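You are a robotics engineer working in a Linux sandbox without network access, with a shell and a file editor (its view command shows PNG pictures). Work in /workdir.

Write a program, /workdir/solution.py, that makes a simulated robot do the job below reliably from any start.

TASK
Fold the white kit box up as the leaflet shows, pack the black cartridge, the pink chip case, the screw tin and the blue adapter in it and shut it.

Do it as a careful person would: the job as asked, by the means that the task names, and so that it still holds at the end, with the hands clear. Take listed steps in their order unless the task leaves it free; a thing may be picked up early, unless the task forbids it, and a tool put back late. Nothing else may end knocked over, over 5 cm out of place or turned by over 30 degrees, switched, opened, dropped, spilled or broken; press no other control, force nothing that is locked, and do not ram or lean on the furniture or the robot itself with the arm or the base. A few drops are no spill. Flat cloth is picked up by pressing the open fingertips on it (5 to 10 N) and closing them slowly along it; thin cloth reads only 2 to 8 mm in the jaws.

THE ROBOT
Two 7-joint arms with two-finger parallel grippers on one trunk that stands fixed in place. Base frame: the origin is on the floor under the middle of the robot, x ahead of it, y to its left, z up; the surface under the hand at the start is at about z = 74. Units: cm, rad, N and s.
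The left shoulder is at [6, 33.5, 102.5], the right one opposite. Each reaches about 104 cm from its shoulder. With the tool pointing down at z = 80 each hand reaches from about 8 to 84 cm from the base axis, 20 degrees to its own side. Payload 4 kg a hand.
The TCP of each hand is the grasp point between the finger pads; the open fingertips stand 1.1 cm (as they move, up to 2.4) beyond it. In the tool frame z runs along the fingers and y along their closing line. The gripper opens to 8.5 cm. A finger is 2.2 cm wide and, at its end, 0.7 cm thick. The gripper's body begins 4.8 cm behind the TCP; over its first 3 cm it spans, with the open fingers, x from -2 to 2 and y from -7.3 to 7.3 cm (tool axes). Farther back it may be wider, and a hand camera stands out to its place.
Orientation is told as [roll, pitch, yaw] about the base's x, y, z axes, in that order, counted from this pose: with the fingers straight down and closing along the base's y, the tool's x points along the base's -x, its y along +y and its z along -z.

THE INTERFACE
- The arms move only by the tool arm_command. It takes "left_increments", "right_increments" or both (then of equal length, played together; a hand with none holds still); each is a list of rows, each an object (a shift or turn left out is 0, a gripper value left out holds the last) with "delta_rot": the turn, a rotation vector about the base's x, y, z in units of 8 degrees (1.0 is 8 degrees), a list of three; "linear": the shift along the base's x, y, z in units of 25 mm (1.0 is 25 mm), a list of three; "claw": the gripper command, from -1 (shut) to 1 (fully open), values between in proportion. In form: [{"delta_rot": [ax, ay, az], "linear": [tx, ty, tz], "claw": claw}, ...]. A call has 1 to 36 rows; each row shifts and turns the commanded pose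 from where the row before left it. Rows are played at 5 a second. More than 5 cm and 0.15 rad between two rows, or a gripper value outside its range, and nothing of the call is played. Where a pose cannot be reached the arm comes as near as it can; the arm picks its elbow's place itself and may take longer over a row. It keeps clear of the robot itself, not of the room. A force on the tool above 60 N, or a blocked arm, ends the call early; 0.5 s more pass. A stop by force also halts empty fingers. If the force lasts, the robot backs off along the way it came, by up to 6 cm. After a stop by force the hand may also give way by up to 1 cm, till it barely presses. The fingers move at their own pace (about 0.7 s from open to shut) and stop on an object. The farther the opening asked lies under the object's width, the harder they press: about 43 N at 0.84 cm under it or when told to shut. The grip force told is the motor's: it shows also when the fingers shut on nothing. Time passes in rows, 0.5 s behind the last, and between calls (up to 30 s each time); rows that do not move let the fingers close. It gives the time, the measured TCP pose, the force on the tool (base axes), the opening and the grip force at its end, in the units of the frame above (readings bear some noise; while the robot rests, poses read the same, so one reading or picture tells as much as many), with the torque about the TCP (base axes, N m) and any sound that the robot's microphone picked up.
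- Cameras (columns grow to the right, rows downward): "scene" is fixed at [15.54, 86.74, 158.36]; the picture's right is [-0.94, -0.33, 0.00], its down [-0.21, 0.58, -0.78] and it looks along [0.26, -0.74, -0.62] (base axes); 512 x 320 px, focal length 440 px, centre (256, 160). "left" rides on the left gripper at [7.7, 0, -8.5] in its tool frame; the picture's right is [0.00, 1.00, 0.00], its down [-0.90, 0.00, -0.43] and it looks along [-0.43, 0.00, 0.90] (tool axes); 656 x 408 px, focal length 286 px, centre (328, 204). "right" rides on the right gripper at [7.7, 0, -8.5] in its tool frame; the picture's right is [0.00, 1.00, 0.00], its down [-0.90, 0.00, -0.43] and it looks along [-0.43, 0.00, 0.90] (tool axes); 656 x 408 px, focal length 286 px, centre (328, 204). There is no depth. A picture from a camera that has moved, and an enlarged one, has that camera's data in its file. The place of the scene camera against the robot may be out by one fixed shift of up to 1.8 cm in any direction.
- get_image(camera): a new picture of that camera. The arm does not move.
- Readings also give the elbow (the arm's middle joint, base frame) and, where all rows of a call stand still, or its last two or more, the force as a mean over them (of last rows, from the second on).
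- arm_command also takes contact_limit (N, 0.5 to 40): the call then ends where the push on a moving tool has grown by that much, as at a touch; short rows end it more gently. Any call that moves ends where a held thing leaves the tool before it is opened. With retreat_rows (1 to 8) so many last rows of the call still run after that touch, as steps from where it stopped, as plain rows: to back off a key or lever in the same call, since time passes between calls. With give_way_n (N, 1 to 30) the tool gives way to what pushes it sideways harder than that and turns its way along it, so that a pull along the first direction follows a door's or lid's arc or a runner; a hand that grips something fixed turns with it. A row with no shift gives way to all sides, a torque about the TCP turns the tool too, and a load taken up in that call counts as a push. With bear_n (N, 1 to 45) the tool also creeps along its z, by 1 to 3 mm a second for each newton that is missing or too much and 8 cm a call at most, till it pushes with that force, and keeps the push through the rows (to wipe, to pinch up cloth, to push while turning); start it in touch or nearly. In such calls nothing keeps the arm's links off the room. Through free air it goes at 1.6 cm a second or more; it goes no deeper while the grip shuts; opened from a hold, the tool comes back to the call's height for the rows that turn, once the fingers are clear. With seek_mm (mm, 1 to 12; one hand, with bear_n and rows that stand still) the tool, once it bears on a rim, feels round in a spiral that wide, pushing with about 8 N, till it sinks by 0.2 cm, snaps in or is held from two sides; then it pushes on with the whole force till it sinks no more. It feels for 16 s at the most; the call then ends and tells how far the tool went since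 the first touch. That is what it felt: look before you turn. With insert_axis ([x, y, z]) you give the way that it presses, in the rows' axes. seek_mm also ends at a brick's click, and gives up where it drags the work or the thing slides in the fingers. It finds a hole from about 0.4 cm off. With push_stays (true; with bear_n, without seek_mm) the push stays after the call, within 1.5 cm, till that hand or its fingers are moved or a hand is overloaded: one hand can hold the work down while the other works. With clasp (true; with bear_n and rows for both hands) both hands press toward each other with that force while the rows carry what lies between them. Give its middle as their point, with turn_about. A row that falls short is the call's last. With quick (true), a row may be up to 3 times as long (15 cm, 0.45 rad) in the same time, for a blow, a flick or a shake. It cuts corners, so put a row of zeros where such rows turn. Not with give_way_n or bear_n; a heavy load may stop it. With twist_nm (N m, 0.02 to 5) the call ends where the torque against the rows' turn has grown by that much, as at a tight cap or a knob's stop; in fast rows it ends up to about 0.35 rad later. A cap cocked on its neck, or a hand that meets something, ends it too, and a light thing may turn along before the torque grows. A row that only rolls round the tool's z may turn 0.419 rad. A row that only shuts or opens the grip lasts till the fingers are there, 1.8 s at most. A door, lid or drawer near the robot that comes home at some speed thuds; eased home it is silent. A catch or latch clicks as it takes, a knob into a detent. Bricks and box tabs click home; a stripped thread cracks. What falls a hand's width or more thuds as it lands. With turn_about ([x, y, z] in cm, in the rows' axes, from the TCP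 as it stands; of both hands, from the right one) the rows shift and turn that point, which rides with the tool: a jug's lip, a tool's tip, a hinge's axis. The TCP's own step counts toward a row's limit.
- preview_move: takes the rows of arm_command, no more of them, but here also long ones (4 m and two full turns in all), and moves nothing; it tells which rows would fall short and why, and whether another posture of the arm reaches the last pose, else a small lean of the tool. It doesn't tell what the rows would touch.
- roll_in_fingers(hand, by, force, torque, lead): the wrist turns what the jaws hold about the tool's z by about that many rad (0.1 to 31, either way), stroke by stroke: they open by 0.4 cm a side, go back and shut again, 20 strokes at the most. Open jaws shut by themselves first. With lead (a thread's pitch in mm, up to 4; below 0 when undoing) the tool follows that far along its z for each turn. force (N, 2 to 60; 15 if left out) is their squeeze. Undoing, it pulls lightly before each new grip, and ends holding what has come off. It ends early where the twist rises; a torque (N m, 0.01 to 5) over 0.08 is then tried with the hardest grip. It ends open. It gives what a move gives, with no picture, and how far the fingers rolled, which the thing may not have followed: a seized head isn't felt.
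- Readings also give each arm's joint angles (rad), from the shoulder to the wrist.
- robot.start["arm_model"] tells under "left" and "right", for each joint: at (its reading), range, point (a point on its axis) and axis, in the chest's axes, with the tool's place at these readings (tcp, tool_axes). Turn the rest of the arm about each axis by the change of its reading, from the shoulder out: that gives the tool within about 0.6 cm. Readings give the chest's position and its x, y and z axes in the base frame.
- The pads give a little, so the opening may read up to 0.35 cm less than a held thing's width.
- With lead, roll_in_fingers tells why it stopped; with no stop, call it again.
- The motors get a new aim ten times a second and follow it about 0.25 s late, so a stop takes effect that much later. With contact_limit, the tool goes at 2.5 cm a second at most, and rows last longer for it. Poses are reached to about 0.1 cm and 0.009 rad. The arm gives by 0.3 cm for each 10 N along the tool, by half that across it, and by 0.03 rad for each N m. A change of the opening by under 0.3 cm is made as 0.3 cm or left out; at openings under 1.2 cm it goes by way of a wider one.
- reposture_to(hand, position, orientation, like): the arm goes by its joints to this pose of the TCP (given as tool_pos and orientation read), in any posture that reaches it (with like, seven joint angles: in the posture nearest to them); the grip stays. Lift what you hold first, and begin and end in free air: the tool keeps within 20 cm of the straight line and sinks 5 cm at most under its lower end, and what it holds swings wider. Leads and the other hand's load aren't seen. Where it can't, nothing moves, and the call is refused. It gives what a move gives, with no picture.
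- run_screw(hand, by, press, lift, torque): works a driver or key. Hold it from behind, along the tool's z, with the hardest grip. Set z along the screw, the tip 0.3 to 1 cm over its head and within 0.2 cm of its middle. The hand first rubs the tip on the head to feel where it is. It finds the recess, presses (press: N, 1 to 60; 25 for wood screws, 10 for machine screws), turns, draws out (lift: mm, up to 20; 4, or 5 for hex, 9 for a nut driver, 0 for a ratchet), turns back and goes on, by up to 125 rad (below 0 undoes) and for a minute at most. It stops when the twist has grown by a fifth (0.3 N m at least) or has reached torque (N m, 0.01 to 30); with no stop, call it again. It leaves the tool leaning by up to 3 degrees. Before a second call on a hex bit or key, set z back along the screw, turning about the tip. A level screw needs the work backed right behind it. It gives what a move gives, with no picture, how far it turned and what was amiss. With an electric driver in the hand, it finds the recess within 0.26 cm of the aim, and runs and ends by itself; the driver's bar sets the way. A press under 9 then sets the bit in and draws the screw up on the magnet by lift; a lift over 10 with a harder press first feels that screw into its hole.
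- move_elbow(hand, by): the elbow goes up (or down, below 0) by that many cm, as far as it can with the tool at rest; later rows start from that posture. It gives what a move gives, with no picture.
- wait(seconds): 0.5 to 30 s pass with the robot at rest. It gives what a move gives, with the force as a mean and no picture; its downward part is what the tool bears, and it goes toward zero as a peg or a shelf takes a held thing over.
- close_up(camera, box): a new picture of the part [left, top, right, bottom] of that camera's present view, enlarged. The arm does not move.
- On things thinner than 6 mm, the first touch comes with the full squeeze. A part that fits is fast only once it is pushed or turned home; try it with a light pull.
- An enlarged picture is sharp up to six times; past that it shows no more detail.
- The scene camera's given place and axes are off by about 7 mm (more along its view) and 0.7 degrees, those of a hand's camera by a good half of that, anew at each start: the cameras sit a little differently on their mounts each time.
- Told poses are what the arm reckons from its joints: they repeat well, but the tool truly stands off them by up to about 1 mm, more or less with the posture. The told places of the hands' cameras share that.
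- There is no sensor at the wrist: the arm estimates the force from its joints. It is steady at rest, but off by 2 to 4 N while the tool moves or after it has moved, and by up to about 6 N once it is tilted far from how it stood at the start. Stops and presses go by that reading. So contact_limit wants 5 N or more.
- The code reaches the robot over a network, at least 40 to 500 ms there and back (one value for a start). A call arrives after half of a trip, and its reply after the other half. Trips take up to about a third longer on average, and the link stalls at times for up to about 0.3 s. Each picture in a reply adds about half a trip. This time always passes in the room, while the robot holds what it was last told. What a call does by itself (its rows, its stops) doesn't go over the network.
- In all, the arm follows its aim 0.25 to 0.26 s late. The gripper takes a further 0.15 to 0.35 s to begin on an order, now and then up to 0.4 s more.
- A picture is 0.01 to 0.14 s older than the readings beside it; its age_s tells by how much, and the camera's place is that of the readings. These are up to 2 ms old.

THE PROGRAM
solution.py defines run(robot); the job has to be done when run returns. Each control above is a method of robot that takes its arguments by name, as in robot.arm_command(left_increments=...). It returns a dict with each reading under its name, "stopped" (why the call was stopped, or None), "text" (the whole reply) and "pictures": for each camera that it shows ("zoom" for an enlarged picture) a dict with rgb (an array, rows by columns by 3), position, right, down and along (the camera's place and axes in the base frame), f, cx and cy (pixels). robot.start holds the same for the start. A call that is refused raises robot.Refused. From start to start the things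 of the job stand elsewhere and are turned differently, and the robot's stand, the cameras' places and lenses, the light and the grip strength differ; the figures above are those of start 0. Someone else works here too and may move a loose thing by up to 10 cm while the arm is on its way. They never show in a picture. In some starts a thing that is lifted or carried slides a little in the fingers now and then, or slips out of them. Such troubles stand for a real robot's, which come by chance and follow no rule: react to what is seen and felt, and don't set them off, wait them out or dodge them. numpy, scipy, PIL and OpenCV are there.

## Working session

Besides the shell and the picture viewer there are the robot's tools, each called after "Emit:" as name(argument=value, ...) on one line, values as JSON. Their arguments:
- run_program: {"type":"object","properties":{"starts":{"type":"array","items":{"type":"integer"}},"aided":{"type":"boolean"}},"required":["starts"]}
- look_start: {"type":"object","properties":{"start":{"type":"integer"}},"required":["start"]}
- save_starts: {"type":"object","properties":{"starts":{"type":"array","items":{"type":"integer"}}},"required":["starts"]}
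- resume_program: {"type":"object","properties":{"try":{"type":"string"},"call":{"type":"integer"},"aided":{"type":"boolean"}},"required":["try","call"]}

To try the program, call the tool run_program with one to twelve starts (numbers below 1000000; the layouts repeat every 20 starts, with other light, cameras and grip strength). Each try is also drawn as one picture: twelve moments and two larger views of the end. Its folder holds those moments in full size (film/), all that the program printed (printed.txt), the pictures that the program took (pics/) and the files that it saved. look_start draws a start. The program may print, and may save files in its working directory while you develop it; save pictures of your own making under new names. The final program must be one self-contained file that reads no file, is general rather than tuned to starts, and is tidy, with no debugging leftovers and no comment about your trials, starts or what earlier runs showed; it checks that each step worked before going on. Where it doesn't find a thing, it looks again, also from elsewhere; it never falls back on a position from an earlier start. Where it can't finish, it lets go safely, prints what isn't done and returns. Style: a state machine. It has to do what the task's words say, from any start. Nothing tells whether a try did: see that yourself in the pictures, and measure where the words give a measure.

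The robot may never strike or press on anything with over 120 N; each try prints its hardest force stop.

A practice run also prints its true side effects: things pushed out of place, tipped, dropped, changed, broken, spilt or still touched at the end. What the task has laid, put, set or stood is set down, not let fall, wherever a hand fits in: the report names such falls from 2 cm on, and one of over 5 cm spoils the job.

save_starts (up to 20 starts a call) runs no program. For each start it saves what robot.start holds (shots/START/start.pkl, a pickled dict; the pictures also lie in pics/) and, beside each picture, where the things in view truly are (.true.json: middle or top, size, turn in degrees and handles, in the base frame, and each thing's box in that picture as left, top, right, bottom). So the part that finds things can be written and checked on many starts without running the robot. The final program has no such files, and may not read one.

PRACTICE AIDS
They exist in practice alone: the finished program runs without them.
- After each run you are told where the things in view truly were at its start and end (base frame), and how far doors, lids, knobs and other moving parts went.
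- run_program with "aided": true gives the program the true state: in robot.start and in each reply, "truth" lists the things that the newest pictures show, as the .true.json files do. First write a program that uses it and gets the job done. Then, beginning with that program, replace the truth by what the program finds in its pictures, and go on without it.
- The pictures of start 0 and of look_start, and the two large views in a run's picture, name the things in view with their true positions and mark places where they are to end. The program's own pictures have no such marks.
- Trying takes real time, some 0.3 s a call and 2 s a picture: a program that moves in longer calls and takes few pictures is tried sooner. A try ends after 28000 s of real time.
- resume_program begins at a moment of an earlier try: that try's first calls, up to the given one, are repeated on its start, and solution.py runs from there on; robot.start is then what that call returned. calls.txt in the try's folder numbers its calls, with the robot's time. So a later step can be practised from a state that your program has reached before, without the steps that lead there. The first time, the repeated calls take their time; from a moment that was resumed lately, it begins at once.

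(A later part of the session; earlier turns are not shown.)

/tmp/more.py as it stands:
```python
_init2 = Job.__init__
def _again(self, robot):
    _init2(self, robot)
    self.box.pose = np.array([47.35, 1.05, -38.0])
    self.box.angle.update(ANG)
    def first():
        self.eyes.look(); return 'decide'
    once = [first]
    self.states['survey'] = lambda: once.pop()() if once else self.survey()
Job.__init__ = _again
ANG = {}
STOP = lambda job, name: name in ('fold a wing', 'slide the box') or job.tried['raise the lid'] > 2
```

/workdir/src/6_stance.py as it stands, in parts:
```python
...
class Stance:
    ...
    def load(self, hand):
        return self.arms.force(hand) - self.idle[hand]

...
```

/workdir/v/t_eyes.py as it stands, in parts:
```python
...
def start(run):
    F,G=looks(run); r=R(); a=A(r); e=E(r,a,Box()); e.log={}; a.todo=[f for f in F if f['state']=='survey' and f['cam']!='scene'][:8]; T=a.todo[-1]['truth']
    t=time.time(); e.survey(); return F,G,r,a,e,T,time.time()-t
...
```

```bash
cd /workdir; cat src/7_job.py
```

```text
# ------------------------------------------------------------------------------------- the job

class Job:
    """The state machine. Each state does its step and names the next; `decide` goes by what is seen."""

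    ATTEMPTS = {'move a part aside': 10, 'fold a side': 7, 'fold ears': 6, 'roll the front wall': 4, 'slide the box': 8,
                "lift the lid's edge": 4, 'raise the lid': 4, 'fold a wing': 8, 'pack a part': 16, 'shut the lid': 4,
                'press the lid': 3, 'survey': 12}
    # For each step: the lines that have to be in reach, and where the fingers need room.
    NEEDS = {'fold a side': ((), SIDE_FINGER_AREA), 'fold ears': (TRAY_LINES, []),
             'roll the front wall': (TRAY_LINES[2:], FRONT_FINGER_AREA), "lift the lid's edge": (LID_LINES, LID_FINGER_AREA),
             'raise the lid': (LID_LINES[1:], LID_FINGER_AREA), 'fold a wing': (WING_LINES, []),
             'pack a part': (LID_LINES[2:], []), 'shut the lid': (LID_LINES[3:], [])}

    def __init__(self, robot):
        self.arms = Arms(robot)
        self.box = Box()
        self.eyes = Eyes(robot, self.arms, self.box)
        self.parts = self.eyes.parts
        self.plan = Planner(self.arms, self.box, self.parts, self.eyes.table)
        self.subject = None         # the panel, side, part or goal that the present state works on
        self.held = None            # (hand, part, width) while a part is in the fingers
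        self.tried = dict.fromkeys([*self.ATTEMPTS, *PARTS], 0)
        self.states = {'survey': self.survey, 'decide': self.decide, 'move a part aside': self.move_aside,
                       'slide the box': self.slide_box, 'fold a side': self.fold_side, 'fold ears': self.fold_ears,
                       'roll the front wall': self.roll_front_wall, "lift the lid's edge": self.lift_lid_edge,
                       'raise the lid': self.raise_lid, 'fold a wing': self.fold_wing, 'pack a part': self.pack,
                       'shut the lid': self.shut, 'press the lid': self.press_lid, 'draw back': self.draw_back}

    def run(self):
        state = 'survey'
        while state != 'done':
            if state in self.ATTEMPTS:
                self.tried[state] += 1
                if self.tried[state] > self.ATTEMPTS[state]:
                    return self.give_up(state)
            try:
                state = self.states[state]()
            except Trouble as trouble:
                print(f'{state}: {trouble}')
                state = 'survey'

    # ---- what is seen, and what follows from it

    @property
    def height(self):
        return HIGH_HOVER if self.box.top() > HOVER - 3 else HOVER

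    def packed(self, name):
        return name in self.parts and self.box.holds(self.parts[name])

    def survey(self):
        """At the start, and after any trouble: free the hands and look at everything anew."""
        self.let_go()
        self.eyes.survey()
        return 'decide'

    def next_step(self):
        """The first step of the leaflet that is still to be done, and its subject."""
        angle, box = self.box.angle, self.box
        if not box.front_locked():
            for side in HANDS:
                if angle[side + ' side'] < 70:
                    return 'fold a side', side
            for side in HANDS[::-1]:
                if min(angle[side + ' front ear'], angle[side + ' back ear']) < 68:
                    return 'fold ears', side
            return 'roll the front wall', None
        if box.lid_down() and angle['lid flap'] < 15:
            return "lift the lid's edge", None
        if angle['back wall'] < 38:
            return 'raise the lid', None
        for side in HANDS:
            if angle[side + ' lid wing'] < 82 and not any(map(self.packed, PARTS)):
                return 'fold a wing', side
        for name in PARTS:
            if not self.packed(name):
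                return 'pack a part', name
        if not box.flap_tucked():
            return 'shut the lid', None
        return 'draw back' if box.is_shut() else 'press the lid', None

    def decide(self):
        """Choose the next step, but first make room for it and bring the box within reach."""
        state, self.subject = self.next_step()
        if state not in self.NEEDS:
            return state
        lines, finger_area = self.NEEDS[state]
        goal = self.plan.box_pose(lines, finger_area)
        hemmed = self.plan.hemmed_in()
        if any(name in hemmed for name in self.plan.blocking(goal, finger_area) + [self.subject]):
            goal = self.plan.box_pose(lines, finger_area, shunned=hemmed)
        blocking = [name for name in self.plan.blocking(goal, finger_area) if name not in hemmed]
        if not blocking and self.subject in self.parts and self.subject not in hemmed and self.plan.lies_badly(self.subject):
            blocking = [self.subject]
        if blocking:
            self.subject = blocking[0], goal
            return 'move a part aside'
        if length(goal - self.box.pose) > 0:
            self.subject = goal
            return 'slide the box'
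        return state

    def confirm(self, pose, shift=1.5, expected=None):
        """Look whether the box still lies where it was taken to be."""
        self.eyes.look(expected)
        if length(self.box.pose[:2] - pose[:2]) > shift or abs(wrap(self.box.pose[2] - pose[2])) > 4 * shift:
            raise Trouble('the box is no longer where it was')

    # ---- folding

    def stance_for(self, name):
        return Stance(self.arms, self.box, name, self.plan.pusher(name))

    def take_stance(self, name, pusher_at, holder_at, lean, force, pusher_z=0.0):
        stance = self.stance_for(name)
        stance.approach(pusher_at, holder_at)
        if name == 'front wall':
            self.arms.swing_elbow_out(stance.holder)
        self.confirm(stance.frame)
        stance.descend((pusher_at, max(pusher_z, 1.0)), (holder_at, 1.8, lean))
        stance.bear_down(force, None if pusher_z else pusher_at)
        self.confirm(stance.frame, 1.0)
        return stance

    def leave(self, stance, expected, height=HOVER + 3):
        """Lift both hands and look at the creases that have been worked on."""
        stance.withdraw(height)
        self.eyes.look(expected)
        return 'decide'

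    def fold_side(self):
        side = self.subject
        stance = self.take_stance(side + ' side', SIDE_HEIGHT + 1, -8.2, 25, 28)
        stance.fold_side()
        return self.leave(stance, {side + ' side': 82, side + ' front ear': -10, side + ' back ear': -10})

    def fold_ears(self):
        side = self.subject
        stance = self.take_stance(side + ' ears', 3.0, -8.2, 25, 22, pusher_z=6.0)
        for end, ear in ((SIDE[side], ' front ear'), (-SIDE[side], ' back ear')):
            if self.box.angle[side + ear] < 68:
                stance.fold_ear(end, self.box.angle[side + ' side'])
        return self.leave(stance, {side + ' side': 80, side + ' front ear': 82, side + ' back ear': 82})

    def roll_front_wall(self):
        stance = self.take_stance('front wall', FLOOR_U + WALL + WALL_TOP + INNER_WALL + 1, -3.5, 20, 28)
        if self.box.angle['wall top'] + self.box.angle['inner wall'] > 80:
            stance.right_front_wall()
        else:
            if self.box.front_edge_height() < 1.3:
                stance.crease_wall_top()
            stance.curl_front_wall()
        stance.lock_front_wall()
        return self.leave(stance, LOCKED)

    def lift_lid_edge(self):
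        """Bend the flap's edge just off the table, so that a finger can raise the lid by it."""
        stance = self.take_stance('lid flap', FLAP + 1, -8.5, 20, 24)
        stance.lift_edge(0, FLAP, 40, 1.6)
        stance.let_down(0, FLAP, 40)
        return self.leave(stance, {'lid flap': 26})

    def raise_lid(self):
        stance = self.stance_for('lid')
        stance.approach(FLAP_U + FLAP + 1, -6.85, self.height)
        self.confirm(stance.frame)
        stance.descend((FLAP_U + FLAP + 1, 1.0), (-6.85, 6.1, 30))
        stance.brace()
        slope = self.box.angle['back wall'] + self.box.angle['lid']
        if slope < 33:
            stance.tilt_lid(max(slope, 0), self.box.angle['lid flap'])
        stance.raise_lid()
        if self.box.angle['back wall'] < 16:
            stance.lift_back_wall()
        stance.raise_back_wall()
        stance.release_brace()
        return self.leave(stance, RAISED, HIGH_HOVER)

    def fold_wing(self):
        wing = self.subject + ' lid wing'
        stance = WingStance(self.arms, self.box, wing, self.plan.pusher(wing))
        stance.approach_wing()
        self.confirm(stance.frame, expected=RAISED)
        stance.descend_to_wing()
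        stance.bear_down(28)
        self.confirm(stance.frame, 1.0)
        if self.box.angle[wing] < 55:
            stance.swing_wing()
        stance.press_wing()
        return self.leave(stance, {wing: 94}, HIGH_HOVER)

    def shut(self):
        stance = self.stance_for('shutting')
        stance.approach(17, -8, HIGH_HOVER)
        self.confirm(stance.frame)
        stance.descend((14.5, 4.6, 35), (-6.85, 6.1, 30))
        stance.brace()
        self.confirm(stance.frame, 1.0)
        stance.bring_lid_over(self.box.angle['back wall'], self.box.angle['lid'])
        stance.release_brace()
        stance.roll_lid(72)
        self.box.angle.update({'back wall': 90, 'lid': 72, 'left back ear': 90, 'right back ear': 90})
        self.confirm(stance.frame)
        stance.tuck_flap(min(self.box.angle['lid flap'], 54))
        self.box.angle['lid flap'] = 90
        self.eyes.look({'lid': 83})
        if self.box.angle['lid'] < 76:
            raise Trouble('the flap has not gone in')
        stance.press_lid()
        return self.leave(stance, SHUT, HIGH_HOVER)

    def press_lid(self):
        """Press home a lid whose flap is in, but which still stands proud."""
        stance = self.stance_for('shutting')
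        stance.approach(17, -3.5, HIGH_HOVER)
        self.confirm(stance.frame, 1.0)
        stance.press_lid()
        return self.leave(stance, SHUT, HIGH_HOVER)

    def slide_box(self):
        """Take the box by a standing wall and slide it over the table."""
        arms, start = self.arms, self.box.pose.copy()
        hand, path, gap = self.plan.slide(self.subject)
        arms.travel({hand: altered(path[0], z=self.height)}, self.height, start[1])
        self.confirm(start, 0.8)
        arms.make_way(hand, path)
        arms.lower({hand: path[0]})
        arms.set_gap(hand, gap)
        try:
            arms.move({hand: [altered(pose, gap=gap) for pose in path]}, step=1.0, turn=2.5, dwell=0.4)
        finally:
            turn = arms.pose[hand][3] - path[0][3]
            self.eyes.move_box(np.r_[placed([*arms.pose[hand][:2], turn], start[:2] - path[0][:2]), start[2] + wrap(turn)])
        arms.set_gap(hand, path[-1][5])
        return self.look_back(hand)

    # ---- the parts

    def aim(self, hand, name, grip):
        """Look at a part from close by and set the grip on it."""
        self.eyes.look()
        if name not in self.eyes.in_sight:
            raise Trouble(f'the {name} is not in sight')
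        aimed = follow_part(grip, name, self.parts[name])
        if length(aimed[:2] - grip[:2]) > 2 or abs(wrap(aimed[3] - grip[3])) > 15:
            raise Trouble(f'the {name} is no longer where it was')
        return aimed

    def pick(self, name, goals, for_packing):
        """Go to a part, look at it once more from close by, take it and bring it low over the table to one of the goals."""
        arms, height = self.arms, self.height
        _, hand, grip, width = self.plan.grip(name, goals, for_packing)
        arms.travel({hand: altered(grip, z=height)}, height, self.box.pose[1])
        arms.lower({hand: altered(grip, z=7.0)}, touch=14)
        grip = self.aim(hand, name, grip)
        arms.lower({hand: altered(grip, z=grip[2] + 2.2)})
        grip = self.aim(hand, name, grip)
        arms.lower({hand: grip})
        arms.set_gap(hand, width - 1.0)
        way = self.plan.way(name, hand, arms.pose[hand], goals, self.plan.obstacles(name))[1]
        self.held = hand, name, width
        del self.parts[name]
        picture = self.eyes.hold_picture(hand, name)
        self.carry(way)
        return hand, picture

    def carry(self, path):
        hand, name, width = self.held
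        if self.arms.gap(hand) > width - 0.6:
            self.arms.make_way(hand, path)
            self.arms.move({hand: path}, step=2.0, dwell=0.2)
        if abs(self.arms.gap(hand) - width + 0.1) > 0.4:
            raise Trouble(f'the {name} is not in the fingers')

    def set_down(self):
        """Lower what is held until it bears, open the fingers a little and draw them out."""
        arms, (hand, name, width) = self.arms, self.held
        pose = arms.pose[hand]
        if arms.gap(hand) > width - 0.6:
            self.parts[name] = np.r_[pose[:2], pose[3] + 90 * (width > PARTS[name][0][0])]
            lowest = GRIP_HEIGHT + FINGER * abs(sin(pose[4])) + CARD * self.packed(name) - 0.2
            arms.move({hand: [altered(pose, z=lowest)]}, step=0.5, dwell=0.2, touch=8, exact=False)
            arms.set_gap(hand, max(arms.gap(hand), width) + 0.8)
        self.held = None
        arms.move({hand: [altered(arms.pose[hand], z=max(arms.pose[hand][2], 3.5))]}, step=1.0, exact=False)

    def move_aside(self):
        name, goal = self.subject
        hand, _ = self.pick(name, [self.plan.parking(name, goal)], False)
        self.set_down()
        return self.look_back(hand)

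    def pack(self):
        name, arms, box = self.subject, self.arms, self.box
        if name not in self.parts:
            print(f'The {name} is not in sight.')
            return 'survey'
        hand, picture = self.pick(name, self.plan.gates(), True)
        gate = arms.pose[hand]
        turn = arms.roll_to(hand, altered(gate, azimuth=box.pose[2] + 180))
        turned = [altered(gate, azimuth=gate[3] + share * turn) for share in (0.5, 1)]
        self.carry(turned + [altered(turned[-1], z=GRIP_HEIGHT + FRONT_RIM[1] + 0.38)])
        self.confirm(box.pose.copy(), 3)
        self.tried[name] += 1
        if self.eyes.has_slid(hand, name, picture) and self.tried[name] < 4:
            raise Trouble(f'the {name} has slid in the fingers')
        slot = self.plan.slot(name)
        self.carry([altered(arms.pose[hand], x=slot[0], y=slot[1], azimuth=box.pose[2] + 180)])
        self.confirm(box.pose.copy(), 0.7)
        self.set_down()
        return self.look_back(hand)

    def look_back(self, hand):
        self.arms.lift(self.height, [hand])
        self.eyes.look()
        return 'decide'

    # ---- the end

    def draw_back(self):
        self.arms.lift(HIGH_HOVER)
        print('The box is folded, packed and shut.')
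        return 'done'

    def let_go(self):
        """Set down whatever a hand holds, and open a hand that is shut on the box."""
        if self.held:
            self.set_down()
        for hand in HANDS:
            if 0 < self.arms.pose[hand][5] < 1:
                self.arms.set_gap(hand, 3.0)

    def give_up(self, state):
        try:
            self.let_go()
            self.arms.lift(HIGH_HOVER)
        except Trouble as trouble:
            print(f'The hands could not be drawn back: {trouble}')
        if self.box.pose is None:
            print('Not done: the box was not found, so nothing is folded, packed or shut.')
            return
        missing = [name for name in PARTS if not self.packed(name)]
        print(f"Not done: gave up at '{state}'. The next step would be to {self.next_step()[0]}; "
              f"not packed: {', '.join(missing) or 'nothing'}; the lid is {'' if self.box.is_shut() else 'not '}shut.")


def run(robot):
    Job(robot).run()
```

```bash
cd /workdir; ls runs | tail -12; ls shots | wc -l; python3 - <<'E'
import pickle,glob,numpy as np
rows=[]
for f in sorted(glob.glob('shots/*/start.pkl')):
    s=pickle.load(open(f,'rb'))
    for h in ('left','right'):
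        j=np.array(s[h+'_joint angles'])
        rows.append((f.split('/')[1],h,j,s[h+'_tool_pos'],s[h+'_elbow']))
for h in ('left','right'):
    J=np.array([r[2] for r in rows if r[1]==h]); print(h,len(J)); print(J.min(0)); print(np.median(J,0)); print(J.max(0))
for r in rows:
    if r[2][1]<0.1 or abs(r[2][0])>1.3 or r[2][3]<0 or r[2][5]<0: print(r)
s=pickle.load(open('shots/1039/start.pkl','rb'))
for j in s['arm_model']['right']['joints'] if 'joints' in s['arm_model']['right'] else s['arm_model']['right']: print(j)
E
head -30 runs/089_start113/log.txt | cut -c1-260; cat runs/089_start113/printed.txt
```

```text
085_start108
086_start108
087_start108
088_start108
089_start110
089_start111
089_start113
089_start115
089_start117
089_start118
089_start72
089_start74
80
left 80
[-0.763  0.204 -1.299  0.862 -0.108  1.157  2.311]
[-0.0715  0.471  -0.644   1.432   0.274   1.361   2.5105]
[0.892 0.859 0.276 1.635 0.819 1.66  2.801]
right 80
[-0.88  -0.691 -1.588  1.292 -0.649  1.264 -2.677]
[-0.428   0.564  -1.0455  1.483   0.486   1.418   2.46  ]
[2.084 0.789 1.36  1.676 0.719 1.628 2.635]
('1039', 'right', array([ 2.084, -0.691,  1.351,  1.676,  0.679,  1.628,  2.393]), [42.58, -33.81, 106.57], [19.89, -55.39, 135.3])
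at
range
point
axis
slides
tcp
tool_axes
== survey None #0 t=0
#1 L[36.0 20.0 24.01|1 -1 -2|j7 153] R[36.0 -20.0 24.04|-1 -1 -1|j7 120]  box(49.2 -6.2 0.2 y-9) black(55.7 14.3 0.9 y107) pink(72.9 12.9 1.0 y-82) screw(36.5 -34.1 1.0 y-172) blue(48.4 -27.1 0.8 y32)
#4 L[60.0 16.0 23.92|-2 -1 0|j7 157] R[60.0 -16.0 23.90|-0 -0 -1|j7 138] 
#7 L[48.0 22.0 24.01|1 -1 0|j7 -89] R[48.0 -22.0 23.99|0 0 0|j7 -120] 
#8 L[48.0 22.0 24.00|1 -1 0|j7 -89] R[48.0 -22.0 23.97|0 0 0|j7 -120] 
#11 L[56.1 19.9 23.98|-0 -1 0|j7 -8] R[56.0 -20.0 24.03|-1 1 -0|j7 -47] 
   ~survey #13 11.0s q0.86 box(49.2 -6.3 -9.6) black(55.6 14.2 106) pink(72.9 12.7 98) screw(36.4 -34.2 0) blue(48.2 -27.2 31) sight bl,pi,sc,bl,
== fold a side left #13 t=20
#14 L[0.1 15.1 11.96|1 -2 -1|j7 -87] R[0.1 -0.6 11.96|-0 -1 -1|j7 -166] 
   ~look #16 0.5s q0.86 box(49.1 -6.3 -9.7) sight bl,pi,
#17 L[0.1 15.1 4.93|1 -3 -1] R[0.1 -0.5 5.37|0 -0 0] 
#18 L[0.0 15.1 0.97|0 -1 2] R[0.1 -0.5 1.26|-1 -1 1] 
#19 L[0.1 15.1 -0.05|-2 -1 6] R[0.2 -0.5 0.62|-3 -7 29] 
   ~look #21 0.4s q0.93 box(49.1 -6.3 -9.7) sight bl,
#22 L[0.1 14.7 -0.03|2 -2 -1] R[0.2 -0.5 0.62|-4 -8 31] 
#23 L[0.1 14.2 -0.04|-3 11 2] R[0.2 -0.5 0.61|-4 -13 32] 
#24 L[0.1 14.2 -0.04|-5 19 8] R[0.3 -0.3 0.61|-5 -15 32] 
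#25 L[0.2 12.9 3.07|-3 14 8] R[0.3 -0.2 0.61|-5 -15 32]  SL=47
#26 L[0.1 15.3 -0.05|2 -1 1] R[0.3 -0.2 0.63|-4 -3 27]  SL=20
#27 L[0.1 10.0 3.16|1 4 -2] R[0.3 -0.2 0.63|-4 -6 28]  SL=92
#28 L[0.1 7.5 1.94|-2 6 10] R[0.3 -0.2 0.63|-3 -3 27]  SL=146 fl=-26 bl=-26
#29 L[0.1 12.7 7.90|0 -2 -2] R[0.3 -0.2 0.63|-3 -3 28]  SL=83 fl=-10 bl=-10
#30 L[0.2 12.7 11.95|0 -2 -3|j7 -89] R[0.2 -0.5 11.97|-0 -1 -1|j7 -159] 
#31 L[0.1 15.1 15.02|-0 -2 -1|w8.48 0N|j7 -88] R[0.1 -0.7 14.99|0 1 -0|w8.51 0N|j7 -164] 
   ~look #33 3.8s q0.87 box(49.1 -6.3 -9.8) SL=84/83 fl=-10/-10 bl=-13/-10 sight bl,pi,
== fold a side right #33 t=73
#34 L[0.1 0.6 11.96|-0 -1 -0|j7 -103] R[0.1 -15.1 11.97|0 -2 -1|j7 -156] 
   ~look #36 0.5s q0.84 box(49.2 -6.3 -9.7) sight bl,
#37 L[0.1 0.5 5.34|0 -1 1] R[0.1 -15.1 4.97|-0 -0 -0] 
#38 L[0.0 0.5 1.29|2 -1 -1] R[0.1 -15.1 0.98|-0 -0 0] 
fold ears: the right hand could not reach its pose
slide the box: the right hand could not reach its pose
survey: the right hand could not reach its pose
fold ears: the right hand could not reach its pose
fold ears: the right hand could not reach its pose
survey: the right hand could not reach its pose
fold a wing: the right hand could not reach its pose
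pack a part: the box is not seen where it should be
move a part aside: the black cartridge is not in sight
move a part aside: the black cartridge is not in sight
move a part aside: the black cartridge is not in sight
move a part aside: the black cartridge is not in sight
Not done: gave up at 'survey'. The next step would be to pack a part; not packed: black cartridge, pink chip case, screw tin, blue adapter; the lid is not shut.
calls 570 clock 1516.5
```

```bash
cd /workdir; cat /tmp/sub.py; cat v/res.py; cat v/h.py; grep -n "slid \|not in sight" -B3 runs/089_start113/log.txt | cut -c1-220 | head -80
```

```text
def sub(f,a,b):
    f='/workdir/src/'+f; s=open(f).read(); assert s.count(a)==1,(f,a,s.count(a)); open(f,'w').write(s.replace(a,b))
"""res.py RUN CALL [more.py]: build a dev solution that resumes after CALL with the Eyes' state of the next look"""
import sys,pickle,subprocess,os,numpy as np
run,call=sys.argv[1],int(sys.argv[2])
L=pickle.load(open(f'/workdir/runs/{run}/log.pkl','rb'))
e=[e for e in L if e['what'].startswith('eyes.') and e['call']>=call][0]
f=lambda d:{k:np.round(v,4).tolist() for k,v in d.items()}
src=f'''
_init = Job.__init__
def _resumed(self, robot):
    _init(self, robot)
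    self.box.pose = np.array({np.round(e['pose'],3).tolist()}); self.box.angle = {f(e['angle'])}
    self.parts.update({{k: np.array(v) for k, v in {f(e['parts'])}.items()}})
    for h, m in {f(e['mounts'])}.items(): self.eyes.mounts[h][:] = m
    self.eyes.wood.update({f(e['wood'])})
    t = self.eyes.table; t.front = {[x for x in L if x['what']=='eyes.look'][0]['pose'][0]-19:.1f}; t.taken = lambda p: np.zeros(p.shape[:-1], bool)
    first = [globals().get('FIRST', 'decide')]
    self.states['survey'] = lambda: first.pop() if first and first[0] != 'survey' else self.survey()
Job.__init__ = _resumed
'''
if len(sys.argv)>3: src+=open(sys.argv[3]).read()
open('/tmp/extra.py','w').write(src); subprocess.run(['/workdir/build','dev','/tmp/extra.py'],env=dict(os.environ,V='0'))
"""harness: replay logged looks/surveys with the current src"""
import sys,glob,pickle,time,numpy as np
from PIL import Image
exec(''.join(open(f).read() for f in sorted(glob.glob('/workdir/src/[1-7]_*.py'))))
AB = {'left side':'SL','right side':'SR','left front ear':'fl','right front ear':'fr','left back ear':'bl','right back ear':'br','front wall':'F','wall top':'T','inner wall':'I','back wall':'B','lid':'L','left lid wing':'wl','right lid wing':'wr','lid flap':'fp'}
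def short(n): return n.replace('white kit box','').strip() or 'box'
def entries(run):
    """each look/survey: entry, list of (hand, picture, reading, file), truth"""
    d=f'/workdir/runs/{run}'; L=pickle.load(open(d+'/log.pkl','rb')); fs=sorted(glob.glob(d+'/pics/*.png'))
    n=sum(len(e.get('pictures',{})) for e in L if e['what']!='start'); fs=fs[len(fs)-n:]
    T={}; out=[]; k=0; reading=None; cur=None; state=None
    for e in L:
        T.update({short(t['name']):t for t in e.get('truth') or []})
        if e['what'].startswith('eyes.'):
            cur=dict(e,shots=[],want=2 if e['what']=='eyes.look' else 8,state=state); out.append(cur); continue
        if 'left_tool_pos' in e: reading=e
        state=e['state']
        if e['what']=='start': continue
        for c in sorted(e['pictures']):
            assert fs[k].endswith(c+'.png'),(fs[k],c)
            if cur and len(cur['shots'])<cur['want']:
                cur['shots'].append((c,e['pictures'][c],reading,fs[k])); cur['truth']=dict(T); cur['state']=state
            k+=1
    return [e for e in out if len(e['shots'])==e['want']]
def eyes_of(e):
    arms=Arms.__new__(Arms); box=Box(None if e['pose'] is None else e['pose'].copy(),e['angle']); eyes=Eyes(None,arms,box)
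    eyes.parts.update({n:p.copy() for n,p in e['parts'].items()}); eyes.wood.update(e['wood'])
    for h in HANDS: eyes.mounts[h][:]=e['mounts'][h]
    V=[]
    for c,p,r,f in e['shots']:
        arms.reading=r; v=View(c,dict(p,rgb=np.array(Image.open(f).convert('RGB'))),eyes.mounts[c],eyes.wood[c]); v.file=f
        v.clear=v.clear_of(hand_solids(arms,c,True)+hand_solids(arms,OTHER[c],False)); V.append(v)
    return eyes,V
def true_angles(e): return {k:e['truth'][k]['now'] for k in AB if k in e['truth']}
def true_pose(e): t=e['truth']['inside'] if 'inside' in e['truth'] else e['truth']['box']; return np.r_[t['centre'][:2],t['yaw']+90]
def diff(e,angle,lim=6):
    t=true_angles(e); return ' '.join(f'{AB[k]}{angle[k]:.0f}/{t[k]:.0f}' for k in t if abs(angle[k]-t[k])>lim)
def draw(ms,cols=2,scale=1):
    ims=[]
    for m in ms:
        P,D=m.marks()
        for v in m.views:
            im=np.array(Image.open(v.file).convert('RGB')); s=m.visible(v,P); ev=v.evidence(P[s],D[s],1.5)
            for q,w in zip(v.project(P[s]),ev): cv2.circle(im,tuple(np.round(q*8).astype(int)),10,(0,255,0) if w>.3 else (255,0,255),-1,cv2.LINE_AA,3)
            ims.append(cv2.resize(im,None,fx=scale,fy=scale,interpolation=cv2.INTER_AREA))
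    while len(ims)%cols: ims.append(ims[0]*0)
    Image.fromarray(np.vstack([np.hstack(ims[i:i+cols]) for i in range(0,len(ims),cols)])).save('/workdir/v/a.png')
417-#478 L[-2.6 14.5 1.47|2 -1 -0|w4.59 37N]  black(61.0 2.1 1.4 y-179 t1)
418-#479 L[-2.6 14.6 5.45|2 -2 -3|w4.59 36N]  black(61.0 2.1 5.3 y133 t1)
419-   ~look #481 0.4s q0.81 box(52.1 -9.8 -46.7) sight pi,sc,
420:   ~slid [-8  0] 0.97 0.97
--
438-   ~look #506 0.5s q0.88 box(46.6 -16.2 -38.9) sight bl,sc,
439-#507 L[-1.6 11.9 2.71|2 -2 3|w8.09 0N] 
440-   ~look #509 0.4s q0.86 box(46.6 -16.2 -38.6) sight sc,
441:!!  the black cartridge is not in sight
--
453-   ~look #527 0.5s q0.87 box(46.6 -16.2 -38.8) sight bl,sc,
454-#528 L[-1.5 11.9 2.72|2 -2 2|w8.09 0N] 
455-   ~look #530 0.4s q0.86 box(46.7 -16.2 -38.6) sight sc,
456:!!  the black cartridge is not in sight
--
466-#545 L[-1.3 11.6 22.04|2 -1 -0|w8.01 0N|j7 72] R[24.1 -21.5 23.98|-1 0 -1|j7 5] 
467-#546 L[-1.3 11.7 7.03|3 -2 1|w8.01 0N] 
468-   ~look #548 0.4s q0.86 box(46.6 -16.1 -38.4) sight sc,
469:!!  the black cartridge is not in sight
--
481-   ~look #566 0.5s q0.86 box(46.6 -16.1 -38.6) sight bl,sc,
482-#567 L[-1.4 12.0 2.80|-0 -1 1|w8.01 0N] 
483-   ~look #569 0.4s q0.84 box(46.6 -16.1 -38.6) sight sc,
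484:!!  the black cartridge is not in sight
```

```bash
cd /workdir; grep -h "~slid" runs/0{68,71,78,79,81,89}_*/log.txt | awk '{$1="";print}' | tr -d '[]' | awk '{printf "(%s,%s %s) ", $1,$2,$3} END{print ""}'
```

```text
(0,-3 0.94) (1,1 0.97) (-1,0 0.97) (1,-3 0.87) (1,2 0.96) (4,-1 0.97) (-1,-1 0.96) (-3,-1 0.92) (-14,0 0.88) (-1,0 0.98) (2,1 0.98) (0,0 0.96) (-3,1 0.95) (2,-3 0.98) (-1,0 0.99) (0,1 0.96) (1,-3 0.89) (-4,4 0.96) (1,4 0.97) (0,0 0.99) (6,1 0.97) (0,0 0.97) (-4,1 0.94) (0,-1 0.92) (0,-4 0.93) (-1,0 0.96) (1,-1 0.99) (-1,-1 0.95) (-1,-4 0.95) (1,1 0.98) (-5,-1 0.97) (0,-1 0.96) (2,4 0.94) (-5,-4 0.94) (-5,-2 0.96) (0,0 0.96) (-3,-2 0.90) (0,1 0.99) (0,0 0.99) (0,-1 0.91) (2,-4 0.97) (2,-4 0.98) (-4,-2 0.99) (1,-1 0.97) (0,0 0.97) (2,2 0.98) (2,3 0.98) (1,-1 0.91) (0,0 0.97) (0,-3 0.96) (-1,0 0.99) (0,0 0.97) (1,-1 0.95) (2,-3 0.99) (0,1 0.97) (0,0 0.98) (2,-2 0.98) (-1,4 0.97) (-5,3 0.97) (1,0 0.98) (0,0 0.96) (-2,-5 0.95) (-1,-1 0.96) (0,0 0.94) (0,-2 0.89) (-1,1 0.99) (-3,1 0.97) (1,1 0.82) (-1,5 0.97) (2,1 0.98) (1,-1 0.98) (0,1 0.87) (2,-2 0.99) (2,0 0.94) (1,-4 0.98) (1,0 0.97) (-2,1 0.84) (-2,-1 0.93) (-6,1 0.98) (1,-1 0.96) (-3,-4 0.98) (0,-4 0.97) (1,-2 0.99) (-1,2 0.96) (-1,-2 0.97) (0,-2 0.95) (1,-1 0.97) (1,-2 0.88) (1,-2 0.98) (0,0 0.96) (1,1 0.97) (0,-2 0.91) (2,-5 0.99) (0,-3 0.97) (3,-4 0.96) (1,-2 0.98) (0,0 0.99) (2,0 0.98) (0,1 0.98) (0,1 0.96) (3,-5 0.90) (1,-4 0.97) (-2,-1 0.96) (-4,0 0.48) (-3,0 0.68) (2,1 0.98) (0,0 0.99) (1,1 0.97) (1,-1 0.99) (-1,3 0.97) (0,3 0.97) (-1,1 0.85) (1,0 0.95) (1,-4 0.97) (-1,-1 0.98) (-2,-7 0.89) (-1,-2 0.95) (-1,-2 0.97) (1,0 0.95) (-3,-3 0.91) (0,0 0.99) (1,1 0.95) (0,0 0.96) (-1,0 0.97) (3,-6 0.90) (1,2 0.95) (0,1 0.98) (1,-2 0.91) (0,2 0.98) (1,-1 0.96) (1,2 0.97) (-1,0 0.93) (1,1 0.95) (1,-3 0.98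) (0,0 0.98) (0,0 0.97) (1,-2 0.92) (-1,3 0.98) (-6,4 0.93) (0,0 0.98) (0,2 0.97) (2,3 0.96) (1,4 0.99) (0,-2 0.85) (0,-1 0.98) (0,-2 0.97) (-3,0 0.97) (0,-1 0.93) (0,-3 0.87) (-1,0 0.97) (0,1 0.96) (0,4 0.98) (4,4 0.96) (-2,-1 0.96) (0,-1 0.98) (0,0 0.98) (3,-1 0.87) (0,0 0.96) (-1,0 0.96) (1,-2 0.90) (0,-4 0.98) (-1,1 0.98) (-3,0 0.99) (0,0 0.99) (-1,5 0.94) (0,-1 0.99) (1,0 0.97) (1,0 0.96) (3,-2 0.90) (2,-1 0.97) (9,2 0.41) (3,1 0.97) (3,0 0.98) (-1,1 0.99) (0,-7 0.87) (0,0 0.98) (1,1 0.98) (0,1 0.98) (1,3 0.94) (-2,2 0.97) (-1,-2 0.96) (-1,-2 0.97) (2,-1 0.95) (-6,1 0.95) (-3,0 0.99) (0,0 0.97) (-4,1 0.91) (-8,0 0.97) (0,-1 0.99) (0,2 0.98) (2,0 0.98) (0,-1 0.97) (1,1 0.96) (2,-2 0.95) (-1,-1 0.98) (-3,-5 0.91) (1,0 0.97) (-3,-5 0.96) (-1,1 0.87) (-1,-5 0.98) (0,1 0.96) (-1,0 0.99) (-6,-1 0.78) (-1,0 0.97) (4,4 0.99) (0,0 0.96) (0,0 0.98) (0,-1 0.99) (0,-1 0.89) (-2,-3 0.98) 
```

```bash
cd /workdir; cat > v/slid.py <<'E'
import sys,glob,pickle,re,numpy as np
H={'black cartridge':1.8,'pink chip case':2.0,'screw tin':2.1,'blue adapter':1.7}
rows=[]
for d in sorted(sum([glob.glob('runs/'+g) for g in sys.argv[1:]],[])):
    try: L=pickle.load(open(d+'/log.pkl','rb')); txt=open(d+'/log.txt').read().split('\n')
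    except Exception: continue
    T={}; at={}; R={}
    for e in L:
        if e['what'].startswith('eyes.'): continue
        T.update({t['name'].replace('white kit box','').strip() or 'box':t for t in e.get('truth') or []}); at[e['call']]=dict(T); R[e['call']]=e
    name=None
    for i,l in enumerate(txt):
        if l.startswith('== pack a part'): name=re.match(r'== pack a part (.*) #',l).group(1)
        if '~slid' in l:
            c=int(re.search(r'~look #(\d+)',txt[i-1]).group(1)) if '~look' in txt[i-1] else int(re.search(r'~look #(\d+)',txt[i-2]).group(1))
            px=[int(x) for x in re.findall(r'-?\d+',l.split(']')[0])]
            if name not in at.get(c,{}): continue
            t=at[c][name]; nxt=[k for k in range(c+1,c+9) if k in R and R[k]['what']=='arm_command']
            after=at[min(nxt[0]+3,max(at))] if nxt else at[c]
            mv=np.linalg.norm(np.subtract(after['box']['centre'][:2],at[c]['box']['centre'][:2]))
            hand=[h for h in('left','right') if 2<R[c][h+'_grip_width']<6.2 and R[c][h+'_grip_force']>10]
            h=hand[0] if hand else 'left'
            rows.append((d[5:],name[:5],px,t['centre'][2]-74-H[name]/2,t.get('tilt',0),mv,R[c][h+'_tool_pos'][2]-74,R[c][h+'_grip_width'],'!!' in txt[i+1],after[name].get('tilt',0)))
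for r in rows:
    if abs(r[2][0])>2 or r[5]>0.3 or r[3]<4.85 or r[4]>2: print(r[0],r[1],r[2],'bottom %.2f tilt %s moved %.1f tcp %.2f w%.2f'%r[3:8],'REDO'*r[8],r[9])
b=np.array([r[3] for r in rows]); print(len(rows),np.percentile(b,[5,25,50,75,95]))
E
python3 v/slid.py '068_*' '071_*' '078_*' '079_*' '081_*' '089_*'
```

```text
Traceback (most recent call last):
  File "/workdir/v/slid.py", line 21, in <module>
    hand=[h for h in('left','right') if 2<R[c][h+'_grip_width']<6.2 and R[c][h+'_grip_force']>10]
                                          ~~~~^^^^^^^^^^^^^^^^^
KeyError: 'left_grip_width'
```

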